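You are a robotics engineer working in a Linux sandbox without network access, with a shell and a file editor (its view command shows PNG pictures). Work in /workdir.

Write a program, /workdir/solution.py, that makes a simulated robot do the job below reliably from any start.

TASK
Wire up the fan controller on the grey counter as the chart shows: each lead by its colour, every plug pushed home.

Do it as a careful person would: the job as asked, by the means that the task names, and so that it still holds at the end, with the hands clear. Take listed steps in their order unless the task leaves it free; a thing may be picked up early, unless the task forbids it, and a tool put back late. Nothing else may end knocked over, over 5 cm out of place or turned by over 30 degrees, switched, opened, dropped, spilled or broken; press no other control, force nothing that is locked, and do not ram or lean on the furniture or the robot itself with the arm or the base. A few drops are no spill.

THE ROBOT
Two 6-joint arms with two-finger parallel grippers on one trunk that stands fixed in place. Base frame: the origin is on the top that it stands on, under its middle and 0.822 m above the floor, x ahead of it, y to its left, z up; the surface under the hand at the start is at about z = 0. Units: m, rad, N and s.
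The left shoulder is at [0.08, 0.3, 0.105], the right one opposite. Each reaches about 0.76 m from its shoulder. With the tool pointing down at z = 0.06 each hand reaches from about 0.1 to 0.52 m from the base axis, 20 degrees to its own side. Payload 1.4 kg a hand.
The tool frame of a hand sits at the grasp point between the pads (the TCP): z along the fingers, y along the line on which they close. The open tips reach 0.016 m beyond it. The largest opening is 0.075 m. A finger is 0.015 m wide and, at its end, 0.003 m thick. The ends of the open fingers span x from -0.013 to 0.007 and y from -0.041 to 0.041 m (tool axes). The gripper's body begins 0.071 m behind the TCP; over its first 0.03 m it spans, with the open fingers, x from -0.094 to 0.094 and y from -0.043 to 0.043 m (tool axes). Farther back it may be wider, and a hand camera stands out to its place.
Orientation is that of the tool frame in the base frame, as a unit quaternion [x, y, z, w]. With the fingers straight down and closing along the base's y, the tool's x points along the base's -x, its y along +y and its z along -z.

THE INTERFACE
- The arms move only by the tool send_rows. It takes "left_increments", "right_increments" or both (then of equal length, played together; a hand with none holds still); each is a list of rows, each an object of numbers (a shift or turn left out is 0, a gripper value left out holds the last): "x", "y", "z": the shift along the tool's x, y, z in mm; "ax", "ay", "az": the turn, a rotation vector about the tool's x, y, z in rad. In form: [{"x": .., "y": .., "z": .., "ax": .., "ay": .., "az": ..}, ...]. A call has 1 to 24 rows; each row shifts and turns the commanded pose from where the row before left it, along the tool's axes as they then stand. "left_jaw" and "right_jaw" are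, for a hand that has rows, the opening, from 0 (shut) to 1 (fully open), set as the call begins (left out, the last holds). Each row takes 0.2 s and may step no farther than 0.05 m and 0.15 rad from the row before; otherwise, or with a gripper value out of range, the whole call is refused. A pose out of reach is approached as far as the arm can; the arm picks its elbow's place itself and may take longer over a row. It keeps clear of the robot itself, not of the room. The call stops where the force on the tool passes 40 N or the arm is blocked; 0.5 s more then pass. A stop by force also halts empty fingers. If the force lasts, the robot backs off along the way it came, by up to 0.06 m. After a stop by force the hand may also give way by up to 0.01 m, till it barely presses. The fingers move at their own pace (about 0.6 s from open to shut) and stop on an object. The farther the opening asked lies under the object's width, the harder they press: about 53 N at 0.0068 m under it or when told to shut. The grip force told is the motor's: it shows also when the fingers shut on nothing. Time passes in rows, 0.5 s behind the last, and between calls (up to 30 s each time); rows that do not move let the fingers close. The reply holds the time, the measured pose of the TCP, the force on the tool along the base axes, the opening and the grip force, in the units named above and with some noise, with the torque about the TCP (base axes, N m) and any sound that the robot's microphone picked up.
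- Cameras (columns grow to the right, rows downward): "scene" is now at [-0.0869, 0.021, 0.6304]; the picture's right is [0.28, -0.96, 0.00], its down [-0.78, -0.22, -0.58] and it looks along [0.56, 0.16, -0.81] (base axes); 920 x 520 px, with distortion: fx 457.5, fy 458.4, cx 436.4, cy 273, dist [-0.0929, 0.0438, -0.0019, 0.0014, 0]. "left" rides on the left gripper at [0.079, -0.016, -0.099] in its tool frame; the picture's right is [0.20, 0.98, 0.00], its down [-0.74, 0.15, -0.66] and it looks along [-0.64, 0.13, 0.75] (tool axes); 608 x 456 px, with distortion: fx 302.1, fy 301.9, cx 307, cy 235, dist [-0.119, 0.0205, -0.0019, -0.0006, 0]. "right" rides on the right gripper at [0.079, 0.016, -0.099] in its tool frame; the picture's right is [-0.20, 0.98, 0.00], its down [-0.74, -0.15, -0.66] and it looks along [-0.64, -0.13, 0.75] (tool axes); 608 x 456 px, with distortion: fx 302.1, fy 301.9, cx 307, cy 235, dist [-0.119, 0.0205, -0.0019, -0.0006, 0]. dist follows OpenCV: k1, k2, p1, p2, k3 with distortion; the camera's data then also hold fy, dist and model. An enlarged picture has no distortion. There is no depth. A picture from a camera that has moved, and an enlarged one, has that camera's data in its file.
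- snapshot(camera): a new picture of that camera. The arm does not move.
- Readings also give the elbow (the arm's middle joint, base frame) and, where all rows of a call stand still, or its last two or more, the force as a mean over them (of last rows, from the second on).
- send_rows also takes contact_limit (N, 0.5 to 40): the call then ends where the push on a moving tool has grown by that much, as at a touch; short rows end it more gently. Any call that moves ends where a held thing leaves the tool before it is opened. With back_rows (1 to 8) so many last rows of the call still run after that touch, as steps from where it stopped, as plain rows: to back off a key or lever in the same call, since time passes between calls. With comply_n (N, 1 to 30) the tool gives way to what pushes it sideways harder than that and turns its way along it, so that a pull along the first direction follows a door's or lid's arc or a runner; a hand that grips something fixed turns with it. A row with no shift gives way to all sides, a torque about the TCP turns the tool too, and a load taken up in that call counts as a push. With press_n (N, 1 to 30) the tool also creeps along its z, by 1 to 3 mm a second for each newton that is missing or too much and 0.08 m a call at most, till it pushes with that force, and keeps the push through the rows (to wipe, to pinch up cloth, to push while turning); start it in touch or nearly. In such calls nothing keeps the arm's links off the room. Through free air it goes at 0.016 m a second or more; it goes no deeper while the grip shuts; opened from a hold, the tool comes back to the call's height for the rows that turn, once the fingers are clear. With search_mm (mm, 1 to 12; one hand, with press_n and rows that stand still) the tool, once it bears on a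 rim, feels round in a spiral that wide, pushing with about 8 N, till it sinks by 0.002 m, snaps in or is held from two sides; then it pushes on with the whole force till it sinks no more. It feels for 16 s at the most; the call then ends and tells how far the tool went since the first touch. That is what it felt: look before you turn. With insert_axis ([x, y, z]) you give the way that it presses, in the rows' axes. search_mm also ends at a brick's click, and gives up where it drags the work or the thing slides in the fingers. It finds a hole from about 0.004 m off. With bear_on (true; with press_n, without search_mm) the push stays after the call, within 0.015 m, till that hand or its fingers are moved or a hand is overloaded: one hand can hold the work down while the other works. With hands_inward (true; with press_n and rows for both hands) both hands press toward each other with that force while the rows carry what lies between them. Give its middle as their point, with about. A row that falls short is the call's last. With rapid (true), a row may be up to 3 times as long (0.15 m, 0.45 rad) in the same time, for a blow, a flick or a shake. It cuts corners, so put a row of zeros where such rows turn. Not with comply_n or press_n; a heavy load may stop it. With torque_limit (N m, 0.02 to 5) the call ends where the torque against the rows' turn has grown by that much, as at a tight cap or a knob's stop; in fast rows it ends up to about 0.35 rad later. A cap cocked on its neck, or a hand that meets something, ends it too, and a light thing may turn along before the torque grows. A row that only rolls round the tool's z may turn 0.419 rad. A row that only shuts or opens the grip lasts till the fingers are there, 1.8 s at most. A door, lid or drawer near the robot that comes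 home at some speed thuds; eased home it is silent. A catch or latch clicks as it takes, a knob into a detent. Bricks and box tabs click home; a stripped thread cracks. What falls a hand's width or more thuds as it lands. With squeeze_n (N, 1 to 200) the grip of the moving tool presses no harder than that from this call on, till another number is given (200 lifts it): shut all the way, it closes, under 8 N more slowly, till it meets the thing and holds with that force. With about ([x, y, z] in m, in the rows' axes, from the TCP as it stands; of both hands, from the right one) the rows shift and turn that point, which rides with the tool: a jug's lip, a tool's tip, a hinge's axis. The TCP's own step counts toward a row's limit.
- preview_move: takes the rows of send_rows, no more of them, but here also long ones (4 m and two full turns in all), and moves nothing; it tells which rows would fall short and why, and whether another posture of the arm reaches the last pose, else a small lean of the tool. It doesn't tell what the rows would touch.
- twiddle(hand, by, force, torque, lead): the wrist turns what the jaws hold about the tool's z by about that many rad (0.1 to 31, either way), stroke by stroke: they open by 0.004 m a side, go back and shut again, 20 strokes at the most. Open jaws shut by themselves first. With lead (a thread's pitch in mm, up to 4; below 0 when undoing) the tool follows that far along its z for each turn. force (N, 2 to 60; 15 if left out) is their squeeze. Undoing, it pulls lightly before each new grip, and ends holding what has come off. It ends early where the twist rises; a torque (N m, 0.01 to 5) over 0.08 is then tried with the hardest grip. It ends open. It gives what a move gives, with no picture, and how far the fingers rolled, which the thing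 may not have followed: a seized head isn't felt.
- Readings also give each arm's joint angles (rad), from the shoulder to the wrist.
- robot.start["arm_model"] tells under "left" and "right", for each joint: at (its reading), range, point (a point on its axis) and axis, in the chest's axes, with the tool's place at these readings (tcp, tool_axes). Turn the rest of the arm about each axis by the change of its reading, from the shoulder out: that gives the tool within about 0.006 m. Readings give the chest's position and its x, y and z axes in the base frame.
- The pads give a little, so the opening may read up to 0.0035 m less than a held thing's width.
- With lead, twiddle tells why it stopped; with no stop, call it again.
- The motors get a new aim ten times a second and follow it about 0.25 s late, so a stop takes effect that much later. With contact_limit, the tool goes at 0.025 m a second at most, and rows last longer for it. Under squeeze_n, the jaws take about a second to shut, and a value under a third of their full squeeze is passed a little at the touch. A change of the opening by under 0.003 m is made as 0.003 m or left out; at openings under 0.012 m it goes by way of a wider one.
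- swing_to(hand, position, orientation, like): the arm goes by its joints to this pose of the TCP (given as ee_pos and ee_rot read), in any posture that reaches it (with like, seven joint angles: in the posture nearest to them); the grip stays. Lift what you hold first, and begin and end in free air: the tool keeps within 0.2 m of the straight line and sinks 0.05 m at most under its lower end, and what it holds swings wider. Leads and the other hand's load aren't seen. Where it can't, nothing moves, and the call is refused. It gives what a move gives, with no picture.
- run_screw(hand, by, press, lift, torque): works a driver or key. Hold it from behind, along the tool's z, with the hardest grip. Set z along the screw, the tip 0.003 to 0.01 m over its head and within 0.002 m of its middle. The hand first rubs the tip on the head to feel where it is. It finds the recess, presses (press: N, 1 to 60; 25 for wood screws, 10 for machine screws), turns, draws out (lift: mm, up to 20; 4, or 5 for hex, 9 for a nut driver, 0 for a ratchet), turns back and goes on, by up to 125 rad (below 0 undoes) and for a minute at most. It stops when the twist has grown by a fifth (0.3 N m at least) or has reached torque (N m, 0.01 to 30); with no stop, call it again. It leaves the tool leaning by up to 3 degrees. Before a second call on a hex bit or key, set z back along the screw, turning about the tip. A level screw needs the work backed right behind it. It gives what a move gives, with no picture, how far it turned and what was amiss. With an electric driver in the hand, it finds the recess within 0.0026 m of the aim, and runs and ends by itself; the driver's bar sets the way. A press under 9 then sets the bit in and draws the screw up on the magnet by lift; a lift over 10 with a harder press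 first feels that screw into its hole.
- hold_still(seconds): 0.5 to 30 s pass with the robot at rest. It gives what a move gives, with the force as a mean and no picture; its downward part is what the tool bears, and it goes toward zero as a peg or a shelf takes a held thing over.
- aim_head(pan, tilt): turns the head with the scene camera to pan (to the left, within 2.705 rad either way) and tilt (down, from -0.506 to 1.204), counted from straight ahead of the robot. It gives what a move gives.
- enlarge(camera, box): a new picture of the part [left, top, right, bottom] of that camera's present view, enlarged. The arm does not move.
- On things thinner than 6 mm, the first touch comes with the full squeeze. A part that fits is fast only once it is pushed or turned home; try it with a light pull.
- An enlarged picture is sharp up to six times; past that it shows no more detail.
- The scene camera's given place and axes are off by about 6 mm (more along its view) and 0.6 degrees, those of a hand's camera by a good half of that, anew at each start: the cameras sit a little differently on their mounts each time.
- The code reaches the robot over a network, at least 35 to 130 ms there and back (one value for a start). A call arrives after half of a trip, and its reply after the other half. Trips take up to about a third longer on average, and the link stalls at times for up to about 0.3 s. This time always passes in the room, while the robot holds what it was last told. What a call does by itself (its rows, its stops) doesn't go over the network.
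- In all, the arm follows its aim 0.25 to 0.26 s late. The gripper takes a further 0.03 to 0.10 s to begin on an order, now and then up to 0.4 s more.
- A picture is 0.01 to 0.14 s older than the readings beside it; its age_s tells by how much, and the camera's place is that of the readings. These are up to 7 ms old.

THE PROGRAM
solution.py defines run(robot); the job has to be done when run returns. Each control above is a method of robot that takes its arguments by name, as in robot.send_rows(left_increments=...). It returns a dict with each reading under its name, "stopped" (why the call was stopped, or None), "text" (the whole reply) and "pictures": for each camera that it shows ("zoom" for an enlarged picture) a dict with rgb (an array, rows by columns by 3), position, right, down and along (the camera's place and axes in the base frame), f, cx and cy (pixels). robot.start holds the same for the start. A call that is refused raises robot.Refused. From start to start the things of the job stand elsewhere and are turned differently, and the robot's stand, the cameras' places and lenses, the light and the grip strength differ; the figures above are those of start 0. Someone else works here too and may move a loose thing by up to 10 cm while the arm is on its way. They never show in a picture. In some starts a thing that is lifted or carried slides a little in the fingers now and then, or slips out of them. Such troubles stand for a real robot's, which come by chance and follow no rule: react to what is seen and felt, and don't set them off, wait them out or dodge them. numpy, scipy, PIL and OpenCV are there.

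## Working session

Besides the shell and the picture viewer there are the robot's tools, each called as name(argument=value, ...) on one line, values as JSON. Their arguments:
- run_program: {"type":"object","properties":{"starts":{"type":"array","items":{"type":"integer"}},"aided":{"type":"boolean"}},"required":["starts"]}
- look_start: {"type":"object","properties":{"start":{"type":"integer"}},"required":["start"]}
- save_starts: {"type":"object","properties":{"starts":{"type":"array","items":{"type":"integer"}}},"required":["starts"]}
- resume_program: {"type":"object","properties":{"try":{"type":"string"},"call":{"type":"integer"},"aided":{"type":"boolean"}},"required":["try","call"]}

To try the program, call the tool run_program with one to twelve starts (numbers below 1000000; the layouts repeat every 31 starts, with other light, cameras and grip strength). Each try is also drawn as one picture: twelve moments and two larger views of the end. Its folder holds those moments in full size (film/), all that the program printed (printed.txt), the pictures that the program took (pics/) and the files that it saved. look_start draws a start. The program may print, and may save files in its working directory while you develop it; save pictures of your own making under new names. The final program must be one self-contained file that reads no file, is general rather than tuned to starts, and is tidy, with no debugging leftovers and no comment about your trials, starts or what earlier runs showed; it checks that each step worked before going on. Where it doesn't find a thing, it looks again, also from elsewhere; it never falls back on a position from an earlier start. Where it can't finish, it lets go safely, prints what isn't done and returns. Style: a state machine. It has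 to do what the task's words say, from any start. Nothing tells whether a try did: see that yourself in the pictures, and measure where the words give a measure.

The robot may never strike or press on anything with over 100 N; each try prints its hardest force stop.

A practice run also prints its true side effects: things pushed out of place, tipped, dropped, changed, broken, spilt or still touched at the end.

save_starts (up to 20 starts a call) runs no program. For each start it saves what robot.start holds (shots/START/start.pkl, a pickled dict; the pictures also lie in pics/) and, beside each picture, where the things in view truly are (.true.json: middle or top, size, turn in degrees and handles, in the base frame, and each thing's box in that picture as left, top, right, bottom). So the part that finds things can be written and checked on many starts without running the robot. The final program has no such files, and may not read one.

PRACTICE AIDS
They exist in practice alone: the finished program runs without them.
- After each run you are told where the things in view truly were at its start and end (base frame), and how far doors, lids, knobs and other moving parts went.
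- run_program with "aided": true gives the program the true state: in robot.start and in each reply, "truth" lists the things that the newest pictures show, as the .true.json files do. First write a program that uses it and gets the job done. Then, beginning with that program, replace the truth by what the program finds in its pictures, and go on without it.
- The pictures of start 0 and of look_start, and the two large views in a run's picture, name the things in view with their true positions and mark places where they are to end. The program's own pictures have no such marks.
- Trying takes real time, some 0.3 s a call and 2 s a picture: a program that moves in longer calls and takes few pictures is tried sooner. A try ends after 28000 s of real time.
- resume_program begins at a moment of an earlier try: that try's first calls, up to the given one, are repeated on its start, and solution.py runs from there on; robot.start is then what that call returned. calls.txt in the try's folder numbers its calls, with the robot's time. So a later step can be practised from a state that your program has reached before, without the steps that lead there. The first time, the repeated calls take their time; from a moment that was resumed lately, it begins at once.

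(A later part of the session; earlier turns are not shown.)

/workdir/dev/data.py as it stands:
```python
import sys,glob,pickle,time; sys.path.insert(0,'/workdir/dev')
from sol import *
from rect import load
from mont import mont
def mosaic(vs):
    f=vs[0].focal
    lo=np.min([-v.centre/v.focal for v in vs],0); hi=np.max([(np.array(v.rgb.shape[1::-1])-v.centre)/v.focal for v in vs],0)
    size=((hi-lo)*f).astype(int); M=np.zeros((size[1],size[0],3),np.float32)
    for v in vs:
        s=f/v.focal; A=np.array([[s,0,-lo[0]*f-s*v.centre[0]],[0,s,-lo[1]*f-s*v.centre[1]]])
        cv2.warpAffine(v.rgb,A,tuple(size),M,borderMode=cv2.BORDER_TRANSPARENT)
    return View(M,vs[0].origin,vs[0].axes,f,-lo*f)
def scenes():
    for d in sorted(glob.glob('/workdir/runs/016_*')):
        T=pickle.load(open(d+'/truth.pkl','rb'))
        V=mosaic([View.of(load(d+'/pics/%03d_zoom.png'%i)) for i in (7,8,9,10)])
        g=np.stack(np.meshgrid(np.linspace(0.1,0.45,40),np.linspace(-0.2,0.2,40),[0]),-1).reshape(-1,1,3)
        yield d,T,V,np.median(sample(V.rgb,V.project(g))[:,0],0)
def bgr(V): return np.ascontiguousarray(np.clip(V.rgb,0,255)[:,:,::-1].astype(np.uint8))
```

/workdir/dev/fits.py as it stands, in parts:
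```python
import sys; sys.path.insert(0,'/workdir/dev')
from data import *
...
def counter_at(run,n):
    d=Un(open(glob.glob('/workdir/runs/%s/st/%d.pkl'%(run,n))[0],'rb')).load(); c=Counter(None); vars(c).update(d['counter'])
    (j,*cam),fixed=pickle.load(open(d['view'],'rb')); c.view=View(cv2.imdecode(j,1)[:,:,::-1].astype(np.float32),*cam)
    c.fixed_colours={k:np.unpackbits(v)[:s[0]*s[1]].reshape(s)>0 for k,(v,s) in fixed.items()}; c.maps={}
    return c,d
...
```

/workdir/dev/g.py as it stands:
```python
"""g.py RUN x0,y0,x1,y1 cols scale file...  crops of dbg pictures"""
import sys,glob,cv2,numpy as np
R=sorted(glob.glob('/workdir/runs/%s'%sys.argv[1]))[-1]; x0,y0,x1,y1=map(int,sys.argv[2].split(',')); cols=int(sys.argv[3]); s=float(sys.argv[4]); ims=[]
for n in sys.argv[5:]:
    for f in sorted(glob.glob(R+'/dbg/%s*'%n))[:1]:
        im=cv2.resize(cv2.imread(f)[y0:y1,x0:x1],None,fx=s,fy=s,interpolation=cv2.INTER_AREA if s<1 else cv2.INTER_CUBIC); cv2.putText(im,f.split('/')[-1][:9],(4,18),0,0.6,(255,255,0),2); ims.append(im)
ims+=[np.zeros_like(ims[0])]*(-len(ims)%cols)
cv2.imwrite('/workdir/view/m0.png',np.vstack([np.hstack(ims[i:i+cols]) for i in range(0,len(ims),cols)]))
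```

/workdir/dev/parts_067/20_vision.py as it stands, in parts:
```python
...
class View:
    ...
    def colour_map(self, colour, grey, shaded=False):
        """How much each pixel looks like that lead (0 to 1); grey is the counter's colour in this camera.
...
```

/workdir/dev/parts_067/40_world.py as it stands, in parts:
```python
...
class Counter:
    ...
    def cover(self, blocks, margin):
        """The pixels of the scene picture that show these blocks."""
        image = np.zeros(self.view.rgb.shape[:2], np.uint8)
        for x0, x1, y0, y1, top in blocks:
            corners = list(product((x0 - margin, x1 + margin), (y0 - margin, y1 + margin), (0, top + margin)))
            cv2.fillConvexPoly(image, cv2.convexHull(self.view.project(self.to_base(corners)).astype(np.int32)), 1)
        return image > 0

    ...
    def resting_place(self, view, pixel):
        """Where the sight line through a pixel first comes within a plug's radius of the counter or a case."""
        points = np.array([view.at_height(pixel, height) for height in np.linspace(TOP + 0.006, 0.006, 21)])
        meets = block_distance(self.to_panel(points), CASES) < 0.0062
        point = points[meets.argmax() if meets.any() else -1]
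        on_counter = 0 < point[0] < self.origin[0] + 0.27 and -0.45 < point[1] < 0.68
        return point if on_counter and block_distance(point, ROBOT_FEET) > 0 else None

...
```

```bash
cd /workdir; for s in 170 178 167; do echo "== $s"; sh dev/sum.sh 067_start$s | cut -c1-130; done
```

```text
== 170

20 whi con.ALA R (405,-54) c0.29 t0 F ->(250,-200)@150
52 whi con.ALA R (446,-47) c0.37 t-14 F ->(250,-50)@59
89 red con.POW L (210,129) c1.06 t0 F ->(175,-50)@-75
122 red con.POW R (171,-44) c0.74 t13 22/-2/68 24/-4/18 c OK
198 red bat.POW L (230,42) c0.97 t2 21/-2/87 22/-3/55 24/-5/33 c w w OK
335 blu con.FAN L (249,397) c0.78 t23 20/-4/65 23/-6/23 c OK
404 blu blo.FAN L (240,392) c1.00 t13 20/-2/64 20/-2/38 c OK
482 whi con.ALA L (256,-43) c0.83 t2 22/-3/88 24/-7/51 27/-6/21 c w 20/-2/78 22/-7/48 25/-6/20 c w c c w c OK
838 whi buz.ALA L (345,4) c1.55 t0 F ->(200,75)@-149 [stop842] !plug is not where it was
850 whi buz.ALA R (345,4) c1.80 t-29 ->(200,50)@-135
853 whi buz.ALA R (345,4) c1.72 t29 F ->(150,125)@180
887 whi buz.ALA L (209,112) c0.87 t23 21/-4/58 !plug has left fingers
933 whi buz.ALA L (339,331) c1.57 t0 F ->(300,400)@135
969 whi buz.ALA L (315,377) c1.16 t2 r-14
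971 whi buz.ALA L (315,377) c0.72 t23 23/-3/67 24/-4/24 c OK
1046 ora bat.LIG L (250,-2) c1.31 t14 ->(225,-200)@-135
1080 ora bat.LIG L (290,-19) c1.50 t0 ->(100,-125)@180
1112 ora bat.LIG R (255,-178) c0.75 t32 26/-6/55 28/-6/33 c OK
1199 ora gri.LIG R (236,-106) c0.86 t13 23/-2/71 25/-2/14 c !place is out of reach
1261 ora gri.LIG R (428,-260) c1.08 t0 ->(350,-250)@-149
1294 ora gri.LIG R (353,-239) c0.68 t13 24/-2/70 24/-2/33 c OK
1366 gre con.MEA L (252,-40) c0.90 t2 19/-2/83 21/-6/55 21/-5/54 22/-6/26 c OK
1496 gre hub.MEA L (422,148) c2.85 t-29 r14 ->(350,375)@119
1526 ora gri.LIG L (407,68) c2.02 t29 F ->(275,-100)@-165
1560 ora gri.LIG L (331,-34) c1.24 t-14 ->(275,-50)@165
1592 ora gri.LIG R (317,-18) c0.81 t13 20/-4/79 22/-6/52 25/-7/34 c OK
1701 gre hub.MEA L (470,155) c4.25 t-29 r14 ->(350,375)@135
1704 gre hub.MEA L (470,155) c2.60 t14 r-14 22/-5/61 23/-6/32 c OK
1785 ora bat.LIG L (495,254) c4.02 t-29 r14 ->(275,-100)@-165
1788 ora bat.LIG L (495,254) c2.84 t29 F ->(275,-100)@-165 !plug is not where it was
1798 ora bat.LIG L (500,256) c4.03 t-14 ->(275,-100)@-149
1801 ora bat.LIG L (500,256) c3.75 t14 F ->(275,-100)@-149 !plug is not where it was
1811 ora bat.LIG L (499,255) c4.22 t-14 ->(275,-100)@-149
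1814 ora bat.LIG L (499,255) c4.23 t29 F ->(275,-100)@-165 !plug is not where it was
1824 ora bat.LIG L (497,254) c4.41 t-29 r14 ->(275,-100)@-165
1827 ora bat.LIG L (497,254) c4.51 t-14 ->(275,-100)@-149 [stop1840] !arm was stopped on its way
1849 ora bat.LIG L (480,243) c4.07 t-29 ->(275,-100)@-165
1852 ora bat.LIG L (480,243) c3.51 t-14 ->(275,-100)@-149 !fingers do not get down round pl
1884 yel con.PIT L (380,404) c0.98 t0 ->(225,425)@-149
1915 yel con.PIT L (414,374) c0.57 t23
1917 yel con.PIT L (414,374) c0.65 t13 22/-3/75 25/-6/26 c OK
1987 yel hub.PIT L (202,393) c0.79 t32 21/-6/55 23/-6/28 c OK
2065 ora bat.LIG L (474,247) c3.98 t-14 ->(275,-100)@-149
2068 ora bat.LIG L (474,247) c3.93 t-14 ->(275,-100)@-149 !fingers do not get down round pl
2097 ora bat.LIG L (484,243) c5.00 t-14 r-14 ->(275,-100)@-149
2100 ora bat.LIG L (484,243) c4.62 t-29 ->(275,-100)@-165 !plug is not where it was
2109 ora bat.LIG L (482,242) c5.27 t-14 r-14 ->(275,-100)@-149
2112 ora bat.LIG L (482,242) c5.00 t0 r-14 ->(275,-100)@-149 !fingers do not get down round pl
2142 ora bat.LIG L (479,237) c5.41 t-14 r-14 ->(275,-100)@-149 !fingers missed plug
2169 search
2186 ora bat.LIG L (479,227) c4.27 t-14 ->(275,-100)@-149
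2189 ora bat.LIG L (479,227) c3.97 t-14 ->(275,-100)@-149 !fingers do not get down round pl
2218 search
2235 ora bat.LIG L (478,222) c4.20 t-29 ->(275,-100)@-165 !fingers do not get down round pl
== 178

20 whi con.ALA R (373,-58) c0.32 t29 ->(100,-125)@165
50 whi con.ALA R (417,-52) c1.29 t-29 F ->(200,-50)@135
85 red con.POW L (195,86) c1.04 t0 F ->(125,-75)@-105
117 red con.POW L (105,73) c0.59 t32 22/-5/55 25/-6/18 c OK
182 red bat.POW R (125,-55) c0.88 t23
186 red bat.POW L (131,-72) c0.90 t32 21/-6/56 22/-5/36 c OK
264 blu con.FAN L (230,391) c0.72 t32 21/-7/54 24/-7/17 c OK
335 blu blo.FAN L (201,343) c0.89 t23
337 blu blo.FAN L (201,343) c1.17 t13 !fingers do not get down round pl
369 blu blo.FAN L (201,343) c1.29 t23
371 blu blo.FAN L (201,343) c1.89 t13 !fingers do not get down round pl
403 blu blo.FAN L (201,343) c1.69 t23
405 blu blo.FAN L (245,340) c2.20 t0 ->(315,3)@9 TUG
435 blu blo.FAN L (282,374) c0.89 t13 23/-8/69 26/-5/42 27/-5/27 c OK
540 whi con.ALA L (200,-37) c0.83 t2 22/1/71 22/2/45 21/1/22 c OK
638 whi buz.ALA L (213,96) c1.10 t13
641 whi buz.ALA L (213,96) c1.29 t2 [stop646] [stop654] !fingers do not get down round pl
665 whi buz.ALA L (205,96) c1.80 t23
668 whi buz.ALA L (205,96) c1.42 t13 19/-5/70 22/-5/30 c w OK
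765 ora bat.LIG R (260,-88) c1.42 t0 F ->(175,0)@180
795 ora bat.LIG R (343,-34) c1.36 t-29 F ->(325,-275)@-59
835 red con.POW R (474,-172) c1.77 t-29 F ->(125,0)@150
868 red con.POW R (298,27) c1.05 t29 F ->(250,-25)@-59
901 red con.POW R (264,-15) c0.47 t32 19/-4/70 20/-8/55 21/-8/29 c OK
1005 red bat.POW L (154,28) c1.54 t0 ->(100,-100)@-165
1040 red bat.POW R (88,-96) c1.00 t13 21/-3/82 23/-5/48 23/-5/43 23/-5/40 c OK
1163 ora bat.LIG L (357,-6) c1.44 t0 ->(100,-125)@180
1197 ora bat.LIG R (91,-115) c0.89 t32 19/-5/57 20/-5/33 c OK
1269 ora gri.LIG R (203,29) c0.86 t32 18/-5/59 20/-5/30 c OK
1342 gre con.MEA L (234,-57) c0.91 t2 20/-3/87 23/-6/47 26/-7/20 c OK
1437 gre hub.MEA L (432,48) c4.49 t-14 ->(317,4)@4 TUG
1469 red con.POW L (243,188) c2.23 t29 F ->(250,-25)@-149
1504 red con.POW R (264,-2) c1.04 t2 !fingers do not get down round pl
1536 red con.POW L (263,2) c1.20 t14 F ->(175,-25)@-120
1542 red con.POW R (263,2) c1.38 t-14 F ->(150,-50)@165 !hand cannot get to lead
1553 red con.POW R (221,226) c1.34 t-29 ->(175,50)@-120
1558 red con.POW L (221,226) c1.82 t0 F ->(175,50)@-120
1592 red con.POW R (249,-21) c0.64 t2 20/2/82 19/-0/45 19/-1/46 20/-1/44 19/-1/42 c OK
1747 red bat.POW R (195,68) c0.91 t2 19/-1/94 20/-6/56 21/-5/42 c OK
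1849 gre hub.MEA L (304,24) c1.40 t2 21/-3/94 24/-4/59 30/-4/14 !plug sits badly in fingers
1937 gre hub.MEA L (266,326) c1.60 t14 F ->(300,425)@135 !plug is not where it was
1946 gre hub.MEA L (235,317) c3.37 t0 F ->(300,425)@-90 !plug is not where it was
1956 gre hub.MEA L (264,325) c2.03 t29 F ->(300,425)@135 !plug is not where it was
1965 gre hub.MEA L (218,303) c2.57 t14 F ->(286,2)@6 TUG
1996 search
2027 gre hub.MEA L (279,480) c1.62 t0 F ->(225,425)@135 TUG !fingers missed cable
2044 gre hub.MEA L (278,441) c0.68 t23
2046 gre hub.MEA L (278,441) c0.63 t32 !plug is not where it was
2071 gre hub.MEA L (277,424) c1.32 t13 r14 !plug is not where it was
2082 gre hub.MEA L (277,424) c1.85 t0 F ->(225,450)@135 !plug is not where it was
2091 gre hub.MEA L (277,424) c2.17 t13 r14 !plug is not where it was
2102 gre hub.MEA L (277,424) c2.42 t14 F ->(375,450)@135 !plug is not where it was
2111 yel con.PIT L (347,424) c1.17 t0 ->(200,400)@-105
2142 yel con.PIT L (390,426) c0.58 t32 21/-5/56 25/-8/21 c OK
2210 yel hub.PIT L (191,395) c0.79 t23 22/-6/64 25/-8/29 c OK
2285 red con.POW L (404,123) c3.52 t-14 F ->(375,-25)@-59
== 167

20 whi con.ALA R (397,-16) c0.23 t-14 F ->(200,0)@135
52 whi con.ALA R (440,-27) c0.34 t-14 F ->(175,-125)@165
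90 red con.POW L (234,175) c1.02 t0 F ->(175,-25)@-120
121 red con.POW L (264,90) c0.96 t2 21/-0/92 21/-2/58 21/-3/26 c OK
218 red bat.POW L (202,17) c0.83 t23 19/-2/67 20/-4/41 c OK
296 blu con.FAN L (263,471) c0.87 t13 21/-4/73 23/-4/42 25/-6/20 c OK
391 blu blo.FAN L (178,420) c0.94 t32 23/-9/60 27/-9/27 c w OK
476 whi con.ALA L (220,-46) c0.92 t2 22/-1/87 22/-4/55 23/-4/20 c OK
570 whi buz.ALA L (250,68) c1.11 t2 20/-1/93 21/-2/54 !plug is not properly in fingers
639 whi buz.ALA L (411,390) c1.16 t0 F ->(300,425)@105
641 whi buz.ALA L (359,370) c2.52 t0 F ->(300,475)@150 !plug is not where it was
652 whi buz.ALA L (415,393) c1.17 t0 F ->(300,450)@105
682 whi buz.ALA L (302,452) c1.34 t0 F ->(225,450)@135
684 whi buz.ALA L (302,452) c0.81 t13 25/-5/72 27/-3/40 !plug is not properly in fingers
766 whi buz.ALA L (221,324) c0.75 t32 23/-2/42 27/-5/20 c w OK
866 ora bat.LIG L (310,50) c1.25 t0 ->(200,-125)@-165
898 ora bat.LIG R (272,22) c0.68 t32 22/-4/55 23/-4/41 c OK
981 ora gri.LIG R (289,-101) c0.76 t13 22/-3/72 23/-6/28 c OK
1059 gre con.MEA L (156,105) c0.73 t23 22/-3/60 24/-6/21 c OK
1131 gre hub.MEA L (136,165) c1.24 t32 20/-5/56 23/-7/24 c OK
1205 yel con.PIT L (544,370) c2.86 t-29 r-14 ->(400,525)@135
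1208 yel con.PIT L (560,350) c3.42 t-14 r-14 F ->(400,525)@119 !plug is not where it was
1218 yel con.PIT L (546,370) c2.96 t-29 r-14 ->(400,525)@135
1221 yel con.PIT L (566,357) c4.34 t-23 r-14 !plug is not where it was
1231 yel con.PIT L (553,366) c2.41 t-29 ->(375,500)@150 !plug is not where it was
1241 yel con.PIT L (544,369) c3.24 t-29 r-14 ->(400,525)@135 !plug is not where it was
1251 yel con.PIT L (540,367) c3.39 t-14 ->(400,525)@135
1254 yel con.PIT L (540,367) c3.81 t-29 r-14 F ->(425,550)@105 !plug is not where it was
1266 yel con.PIT L (556,220) c2.12 t32 !plug is not where it was
1278 yel con.PIT L (540,367) c3.46 t-14 ->(400,525)@135 [stop1280] !arm was stopped on its way
1287 yel con.PIT L (549,326) c3.24 t-14 F ->(350,475)@105 !plug is not where it was
1297 yel con.PIT L (548,209) c3.07 t29 F ->(300,-25)@-149 !plug is not where it was
1309 yel con.PIT L (547,325) c3.86 t-29 F ->(350,500)@105 !fingers missed plug
1340 search
1369 yel con.PIT L (550,381) c1.96 t2 r-14
1372 yel con.PIT L (559,371) c2.74 t-14 r-14 ->(425,550)@119 !hand cannot get to lead
1383 yel con.PIT L (541,330) c3.98 t-29 r-14 F ->(350,500)@105 !plug is not where it was
1393 yel con.PIT L (541,330) c4.37 t-29 F ->(350,500)@105
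1396 yel con.PIT L (517,353) c2.08 t-29 ->(350,475)@150 !plug is not where it was
1408 yel con.PIT L (540,330) c4.29 t-29 F ->(350,500)@105
1411 yel con.PIT L (519,355) c2.23 t-14 ->(350,475)@150 !hand cannot get to lead
1423 yel con.PIT L (541,198) c3.74 t-29 F ->(325,475)@105 !plug is not where it was
1433 yel con.PIT L (540,329) c4.31 t-29 F ->(350,500)@105
1436 yel con.PIT L (519,354) c2.98 t-29 r14 ->(350,475)@150 !hand cannot get to lead
1446 yel con.PIT L (576,359) c3.82 t-29 r14 F ->(400,550)@119 !hand cannot get to lead
1459 yel con.PIT L (541,330) c4.47 t-29 F ->(350,500)@105
1462 yel con.PIT L (520,351) c3.69 t-29 r14 ->(350,475)@150 !plug is not where it was
1471 search
1500 yel con.PIT L (565,381) c4.46 t-29 r-14 ->(400,525)@135 [stop1504] [stop1506] [stop1510] [stop1514] !fingers do not get down 
```

```bash
cd /workdir && python dev/g.py 067_start170 350,50,1750,850 3 0.42 0020_sc 0482_sc 0838_sc 1046_sc 1112_sc 1199_sc 1261_sc 1366_sc 1496_sc 1526_sc 1701_sc 1785_sc
```

```text
(no output)
```

View /workdir/view/m0.png

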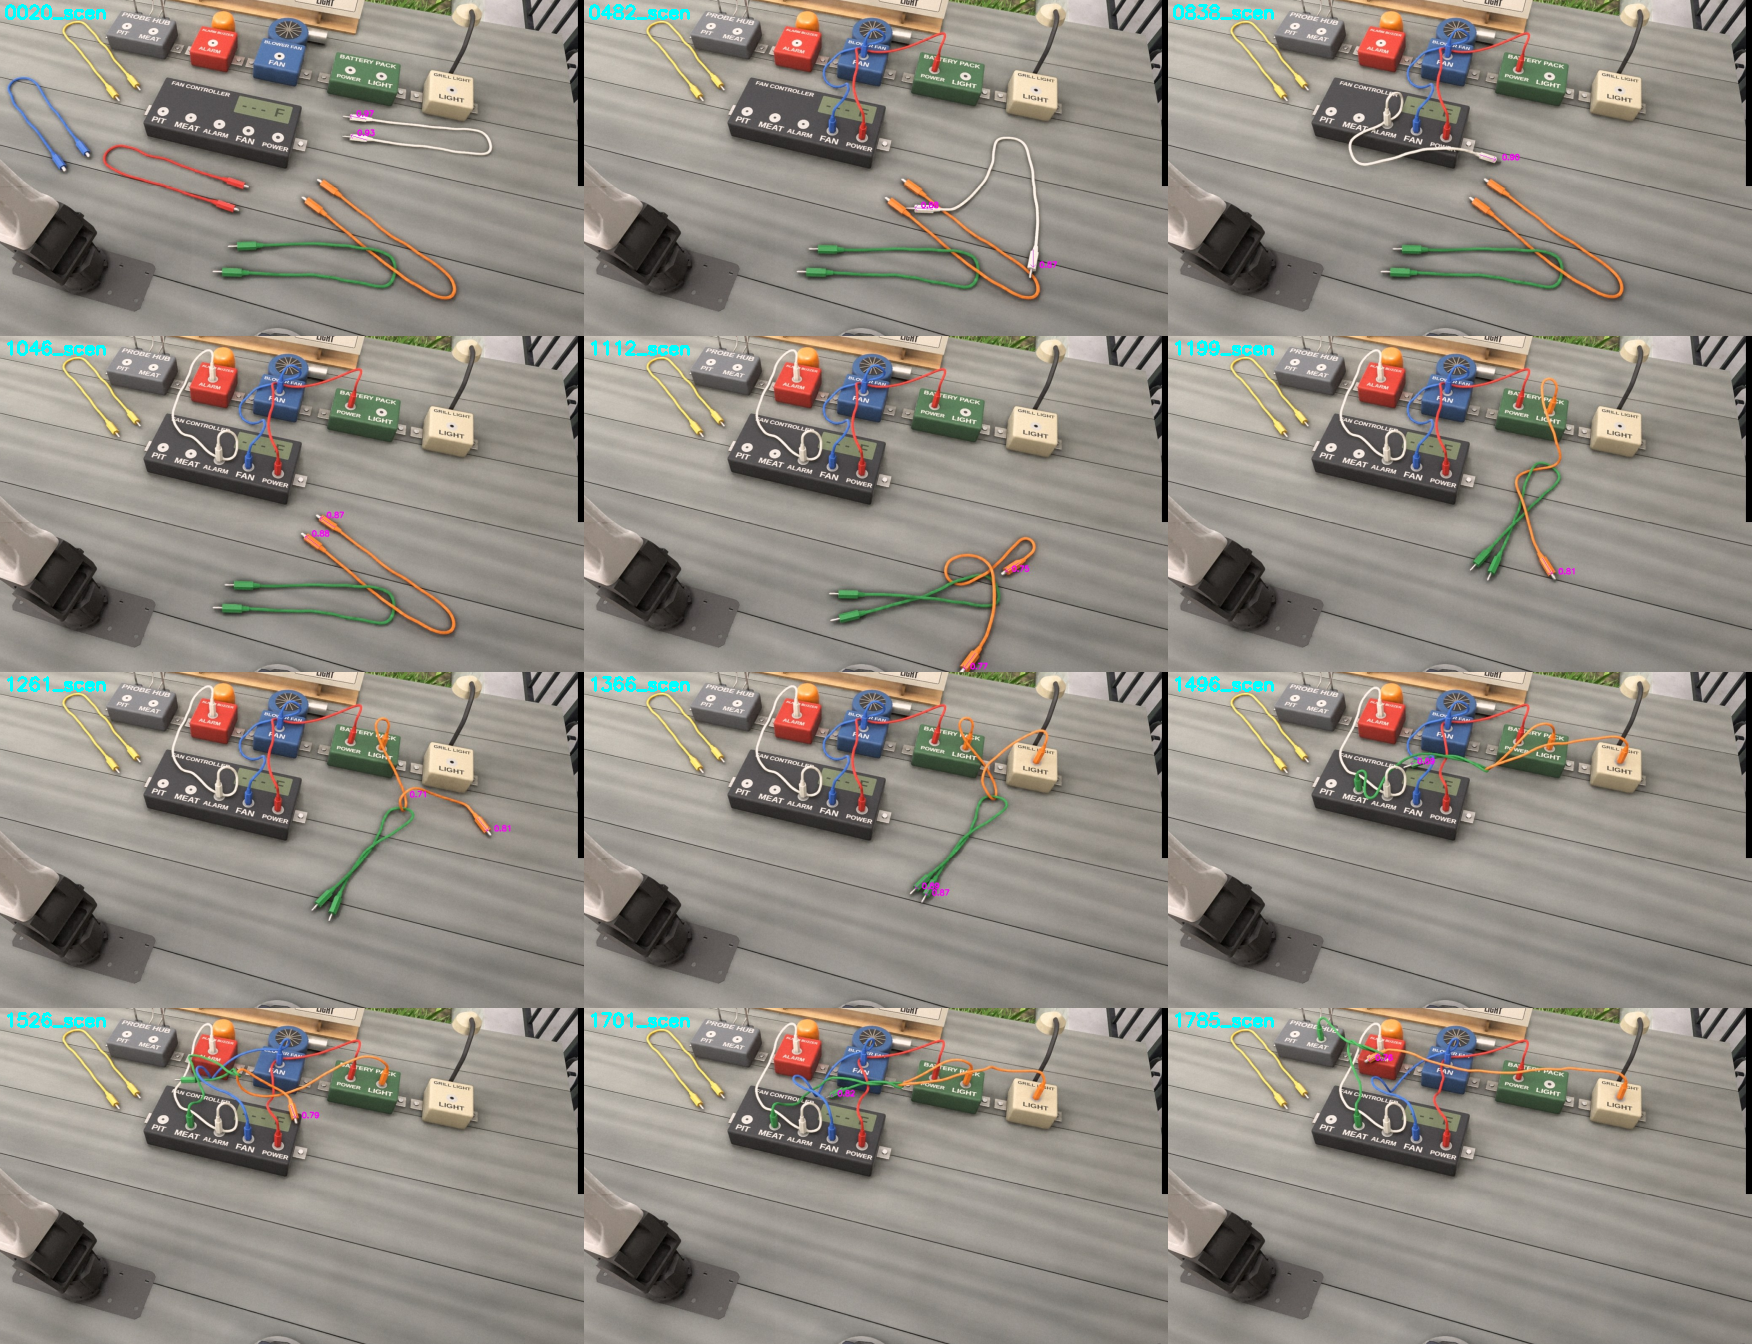

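```bash
cd /workdir && python dev/g.py 067_start170 800,380,1500,850 3 0.85 0020_sc 1046_sc 1080_sc 1112_sc 1199_sc 1366_sc
```

```text
(no output)
```

View /workdir/view/m0.png

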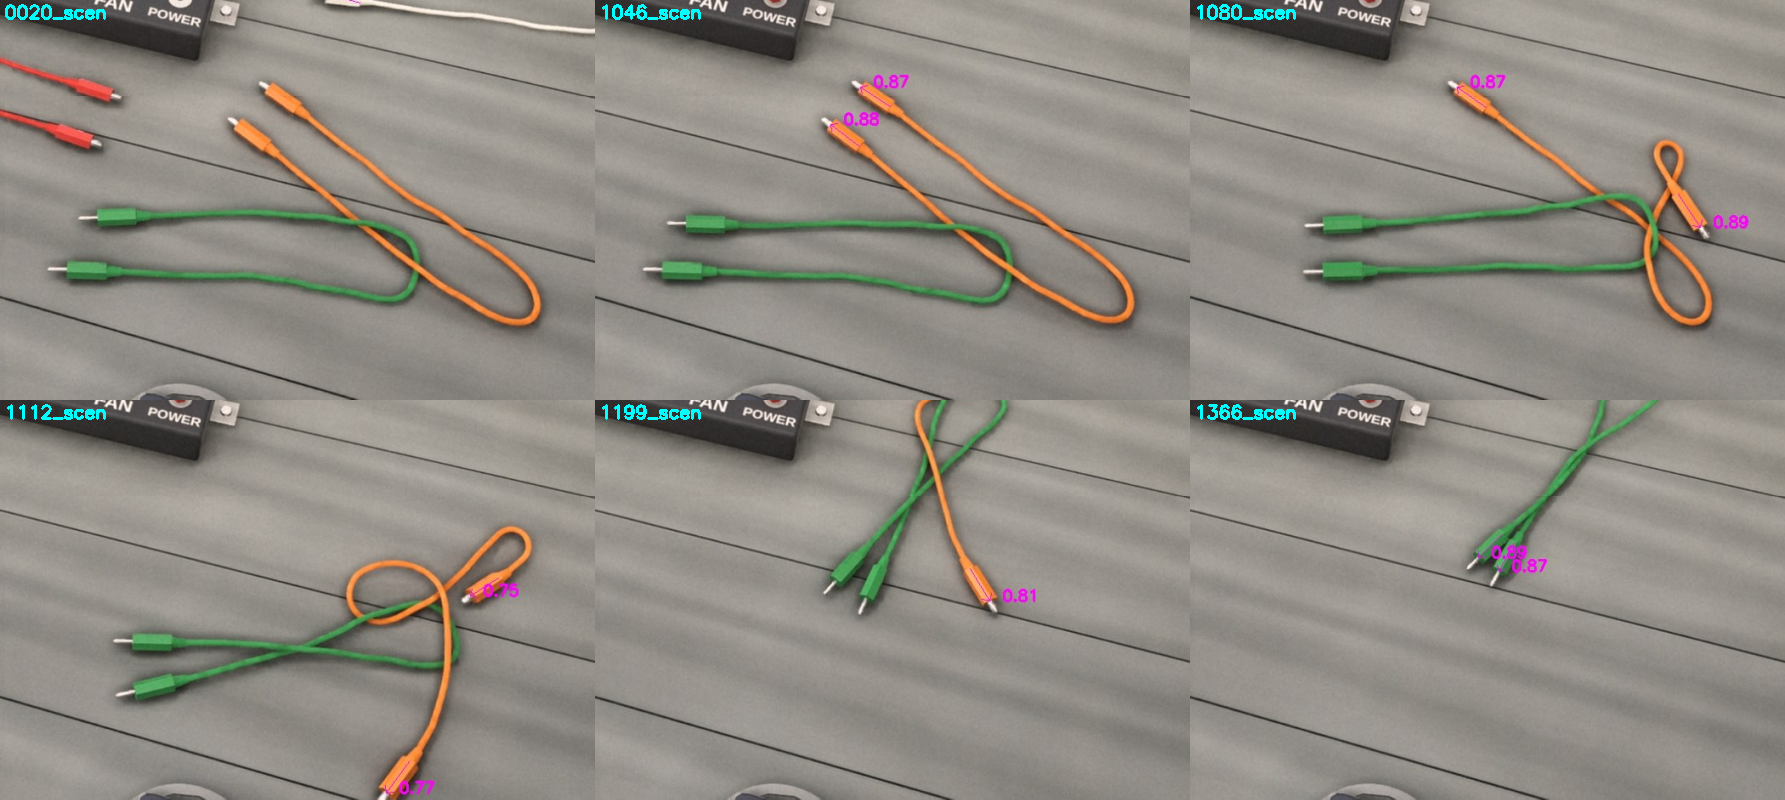

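```bash
cd /workdir && python dev/g.py 067_start178 350,100,1750,900 3 0.42 0020_sc 0085_sc 0264_sc 0540_sc 0765_sc 0795_sc 0835_sc 1005_sc 1163_sc 1342_sc 1437_sc 1469_sc; cp view/m0.png view/m1.png; python dev/g.py 067_start167 150,0,1550,800 3 0.42 0476_sc 0570_sc 0639_sc 0652_sc 0682_sc 0766_sc 0866_sc 1131_sc 1205_sc
```

```text
(no output)
```

View /workdir/view/m1.png

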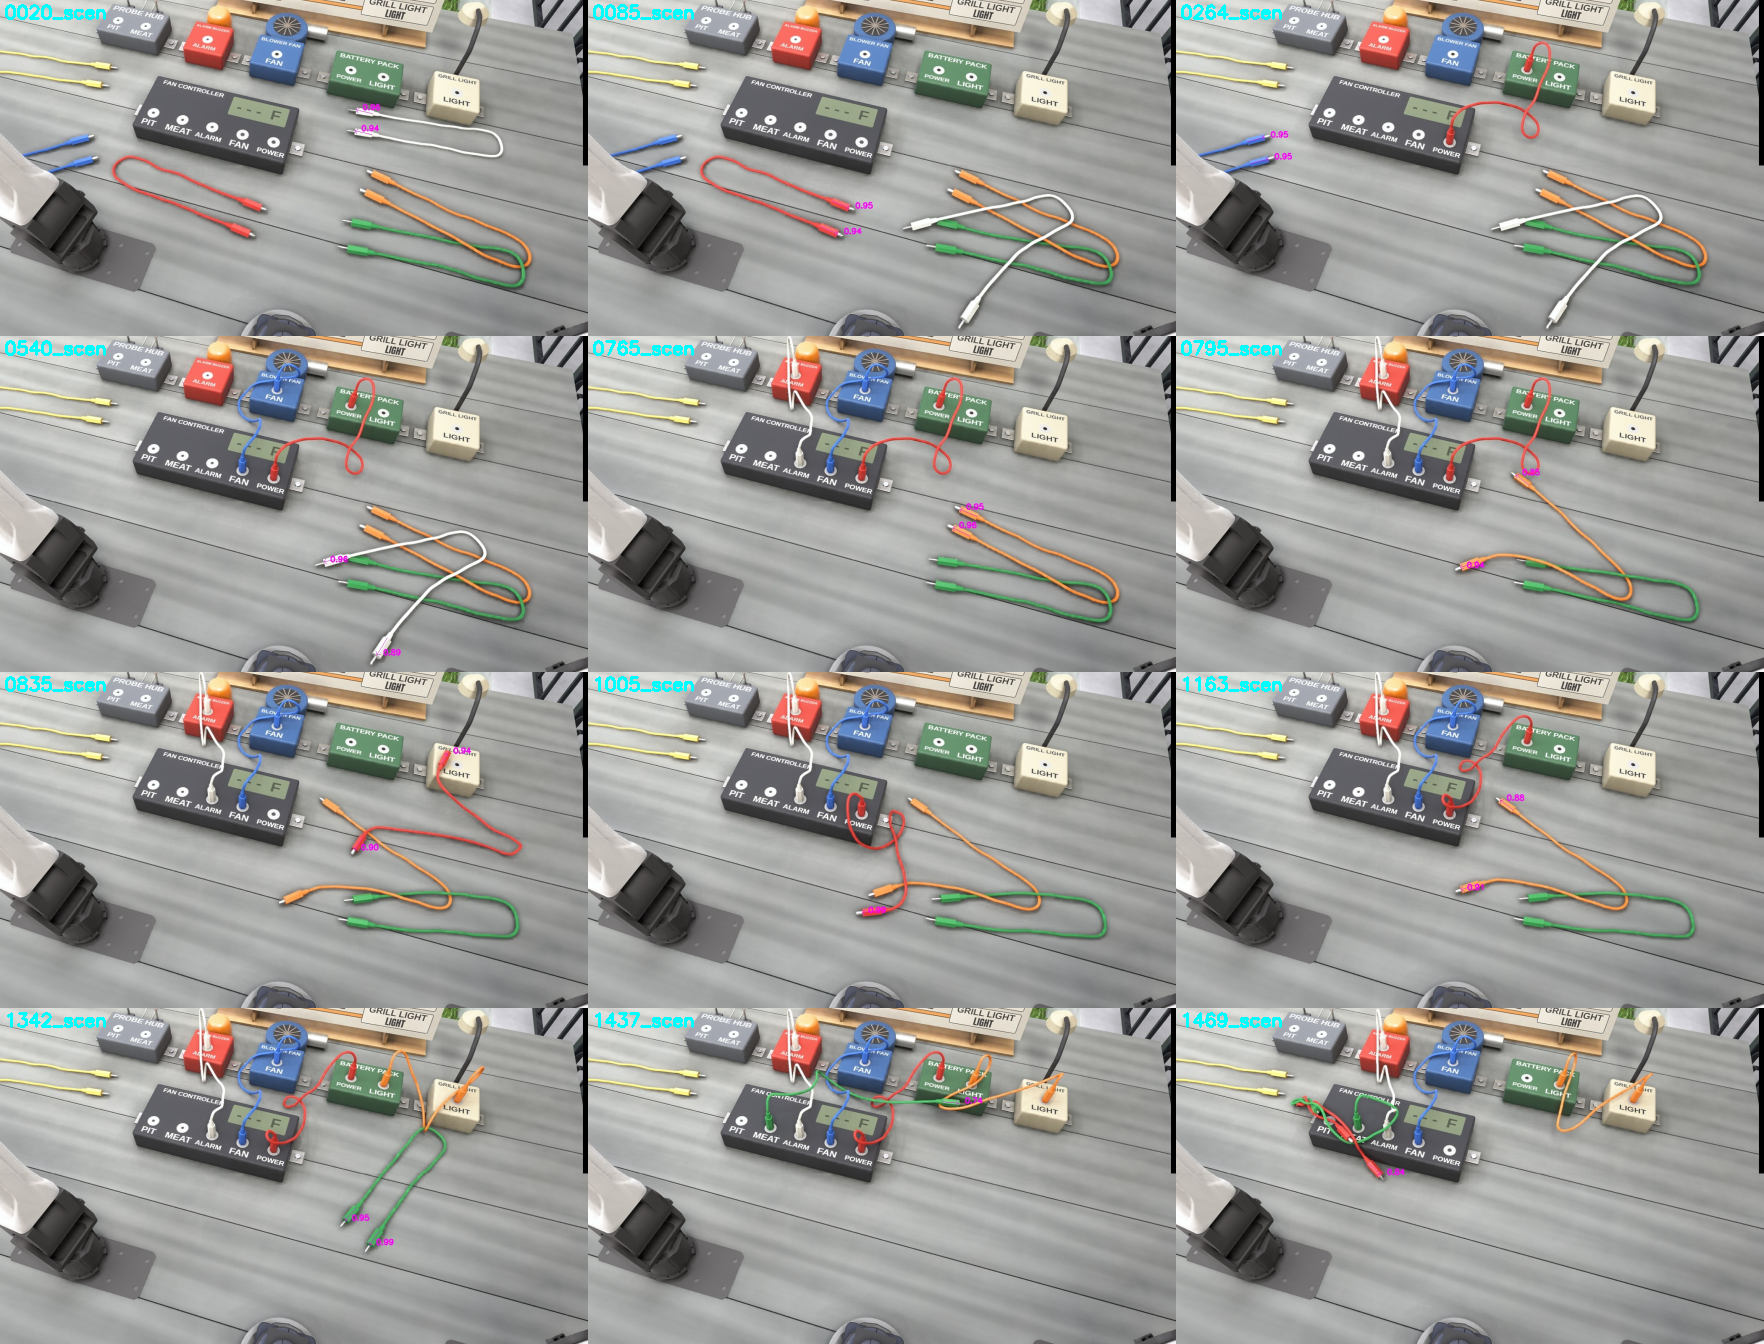

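View /workdir/view/m0.png

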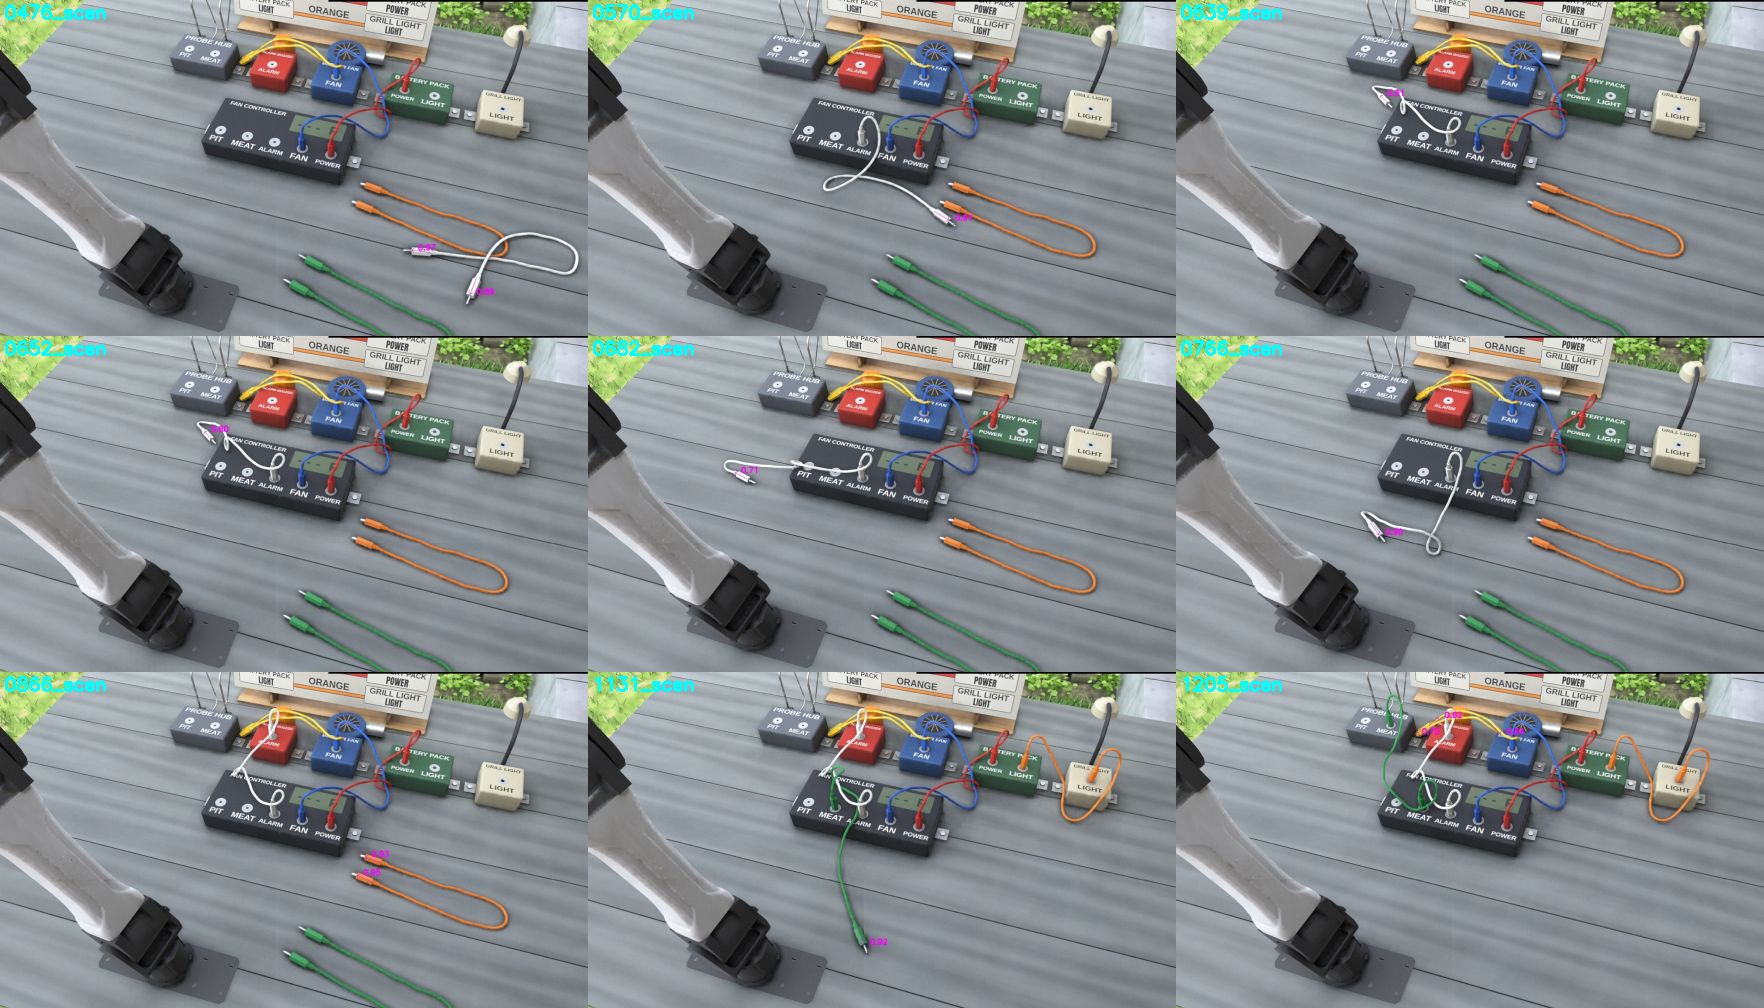

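```bash
cd /workdir && cat > /tmp/q42.py <<'E'
import glob,re,collections,os
by=collections.defaultdict(list)
for r in sorted(glob.glob('/workdir/runs/*_start*')):
    s=int(r.split('start')[-1]); fs=sorted(glob.glob(r+'/dbg/00[012]*_scene.jpg'))
    if fs: by[s%31].append((os.path.basename(r),os.path.basename(fs[0])[:4]))
for k in range(31): print(k,by[k][-4:])
E
python /tmp/q42.py; python dev/g.py 067_start167 0,0,900,700 3 0.66 0020_sc 0296_sc 0391_sc
```

```text
0 [('040_start0', '0020'), ('043_start0', '0020'), ('051_start0', '0020'), ('065_start124', '0020')]
1 [('056_start1', '0020'), ('057_start1', '0020'), ('058_start94', '0020'), ('059_start1', '0020')]
2 [('045_start2', '0020'), ('053_start2', '0020'), ('058_start95', '0020'), ('067_start157', '0020')]
3 [('051_start3', '0020'), ('066_start127', '0020')]
4 [('056_start4', '0020'), ('057_start4', '0020'), ('058_start97', '0020'), ('065_start97', '0020')]
5 [('051_start5', '0020'), ('066_start129', '0020'), ('067_start160', '0020')]
6 [('066_start130', '0020')]
7 [('053_start7', '0020'), ('056_start7', '0020'), ('057_start7', '0020'), ('059_start7', '0020')]
8 [('066_start132', '0020')]
9 [('056_start9', '0020'), ('057_start9', '0020'), ('059_start9', '0020')]
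10 [('053_start10', '0020'), ('056_start10', '0020'), ('057_start10', '0020'), ('067_start165', '0020')]
11 [('057_start11', '0020'), ('059_start11', '0020'), ('066_start135', '0020'), ('067_start166', '0020')]
12 [('067_start167', '0020')]
13 [('056_start13', '0020'), ('057_start13', '0020'), ('066_start137', '0020')]
14 [('067_start169', '0020')]
15 [('066_start139', '0020'), ('067_start170', '0020')]
16 []
17 [('066_start141', '0020')]
18 [('056_start18', '0020'), ('057_start18', '0020'), ('059_start18', '0020'), ('067_start173', '0020')]
19 []
20 [('058_start113', '0020'), ('059_start113', '0020'), ('065_start113', '0020')]
21 []
22 [('058_start115', '0020'), ('065_start115', '0020'), ('066_start146', '0020')]
23 [('067_start178', '0020')]
24 []
25 [('066_start149', '0020'), ('067_start180', '0020')]
26 [('058_start119', '0020'), ('067_start181', '0020')]
27 [('067_start182', '0020')]
28 []
29 []
30 []
```

View /workdir/view/m0.png

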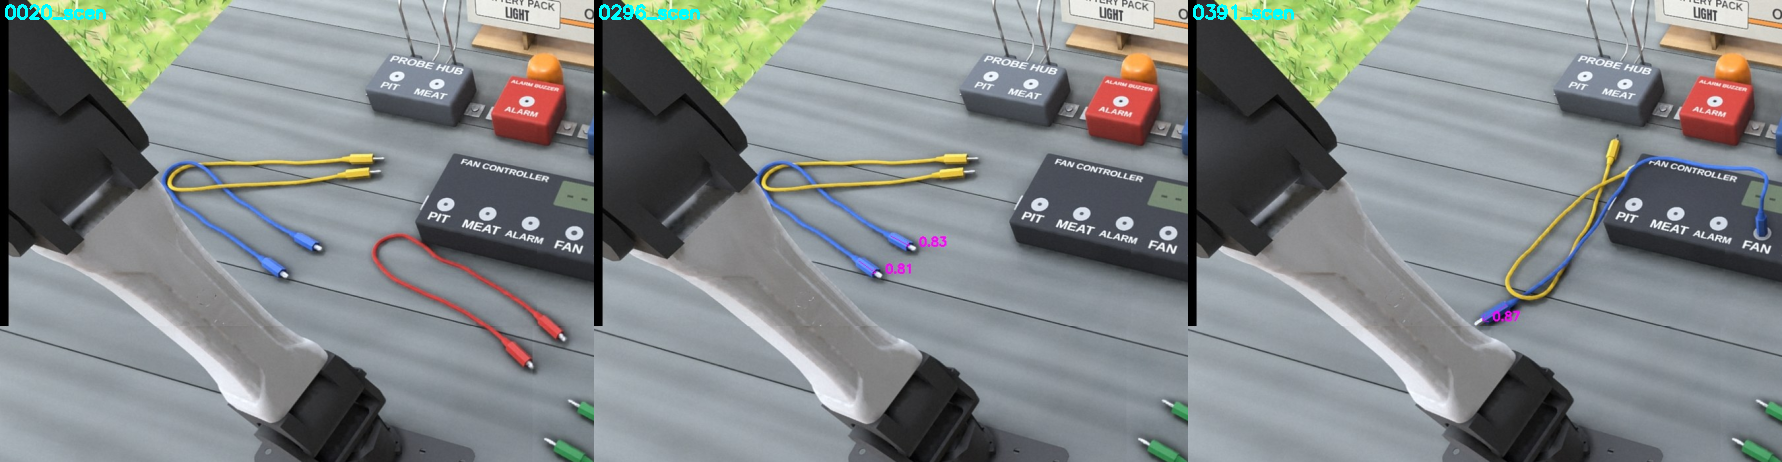

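```bash
cd /workdir && cat > /tmp/q43.py <<'E'
import sys; sys.path.insert(0,'/workdir/dev')
from fits import *
import re,collections,os,itertools
by={}
for r in sorted(glob.glob('/workdir/runs/*_start*')):
    s=int(r.split('start')[-1])
    if os.path.exists(r+'/st/view20.pkl') or glob.glob(r+'/st/view1?.pkl'): by[s%31]=os.path.basename(r)
ims=[]
for k in sorted(by):
    run=by[k]; ns=sorted(int(f[:-4]) for f in os.listdir(f'/workdir/runs/{run}/st') if f[0]!='v')
    try: c,d=counter_at(run,[n for n in ns if n>=20][0])
    except Exception as e: print(k,run,e); continue
    dev=c.cover(np.vstack([CASES,TABS,BACKDROP]),0.004)
    M={}
    for col in PIN_LENGTH:
        m=((c.colour_map(col)>0.6)&~dev).astype(np.uint8)
        n,lab,st,cen=cv2.connectedComponentsWithStats(m)
        keep=[i for i in range(1,n) if st[i,4]>40 and c.resting_place(c.view,cen[i]) is not None and st[i,4]<12000]
        M[col]=cv2.dilate(np.isin(lab,keep).astype(np.uint8),np.ones((5,5),np.uint8))
    for a,b in itertools.combinations(M,2):
        t=np.argwhere(M[a]&M[b])
        if len(t)>8:
            y,x=((t.min(0)+t.max(0))//2); print(k,run,a,b,len(t))
            x0,y0=max(x-110,0),max(y-70,0)
            im=np.zeros((140,220,3),np.uint8); p=bgr(c.view)[y0:y0+140,x0:x0+220]; im[:p.shape[0],:p.shape[1]]=p
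            im=cv2.resize(im,None,fx=2,fy=2,interpolation=cv2.INTER_CUBIC); cv2.putText(im,f'{k} {a} {b}',(4,22),0,0.7,(255,255,0),2); ims.append(im)
cols=4; ims+=[np.zeros_like(ims[0])]*(-len(ims)%cols)
cv2.imwrite('/workdir/view/m0.png',np.vstack([np.hstack(ims[i:i+cols]) for i in range(0,len(ims),cols)]))
E
python /tmp/q43.py
```

```text
0 065_start124 green white 47
0 065_start124 white blue 103
0 065_start124 white orange 353
1 059_start1 green white 50
1 059_start1 white blue 90
1 059_start1 white orange 114
2 067_start157 green white 59
2 067_start157 white blue 44
2 067_start157 white orange 569
3 066_start127 yellow blue 46
3 066_start127 green white 61
3 066_start127 white blue 137
3 066_start127 white orange 98
4 065_start97 green white 66
4 065_start97 white blue 102
4 065_start97 white red 105
4 065_start97 white orange 84
5 067_start160 green white 41
5 067_start160 green orange 65
5 067_start160 white orange 185
6 066_start130 green white 23
6 066_start130 white blue 44
7 059_start7 green white 62
7 059_start7 white orange 51
8 066_start132 green white 47
8 066_start132 white blue 110
8 066_start132 white orange 80
9 059_start9 green white 54
9 059_start9 white blue 107
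9 059_start9 white red 49
9 059_start9 white orange 92
10 067_start165 yellow white 28
10 067_start165 green white 61
10 067_start165 white blue 112
10 067_start165 white orange 613
11 067_start166 yellow green 211
11 067_start166 yellow orange 292
11 067_start166 green orange 364
11 067_start166 white blue 80
11 067_start166 white orange 82
12 067_start167 yellow blue 477
12 067_start167 green white 67
12 067_start167 white blue 117
12 067_start167 white red 95
12 067_start167 white orange 95
13 066_start137 green white 49
13 066_start137 green orange 116
13 066_start137 white blue 116
13 066_start137 white red 47
13 066_start137 white orange 81
14 067_start169 green white 50
14 067_start169 white blue 32
14 067_start169 white red 106
14 067_start169 white orange 780
15 067_start170 green white 53
15 067_start170 green orange 224
15 067_start170 white blue 123
15 067_start170 white orange 104
17 066_start141 yellow green 110
17 066_start141 yellow white 31
17 066_start141 yellow orange 178
17 066_start141 green white 63
17 066_start141 green orange 358
17 066_start141 white blue 81
17 066_start141 white red 179
17 066_start141 white orange 172
17 066_start141 blue red 16
18 067_start173 green white 23
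18 067_start173 white blue 39
18 067_start173 white red 82
18 067_start173 white orange 86
18 067_start173 blue red 31
20 065_start113 green white 53
20 065_start113 white blue 106
20 065_start113 white orange 89
20 065_start113 blue red 521
22 066_start146 green white 53
22 066_start146 white orange 76
22 066_start146 blue red 32
23 067_start178 yellow white 417
23 067_start178 green white 22
23 067_start178 green orange 227
23 067_start178 white blue 38
23 067_start178 white orange 83
25 067_start180 yellow green 863
25 067_start180 yellow orange 1059
25 067_start180 green white 23
25 067_start180 green orange 456
25 067_start180 white blue 156
25 067_start180 white red 37
25 067_start180 white orange 82
26 067_start181 green white 58
26 067_start181 green orange 320
26 067_start181 white blue 68
26 067_start181 white red 137
26 067_start181 white orange 104
26 067_start181 blue red 32
27 067_start182 yellow green 184
27 067_start182 yellow orange 221
27 067_start182 green white 51
27 067_start182 green orange 416
27 067_start182 white blue 41
27 067_start182 white red 116
27 067_start182 white orange 108
27 067_start182 blue red 210
```

View /workdir/view/m0.png

```text
read_image /workdir/view/m0.png failed: ret.returncode=1, ret.stderr=b'convert: the picture is 1760x7560 pixels; each side may be at most 4096\n'
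```

```bash
cd /workdir && sed -i "s/if len(t)>8:/if len(t)>8 and (('white' not in (a,b) and (a,b) not in (('yellow','green'),('yellow','orange'))) or ((a,b)==('white','orange') and len(t)>300)):/; s/y,x=((t.min(0)+t.max(0))\/\/2); print(k,run,a,b,len(t))/y,x=np.median(t,axis=0).astype(int)/" /tmp/q43.py; python /tmp/q43.py
```

```text
(no output)
```

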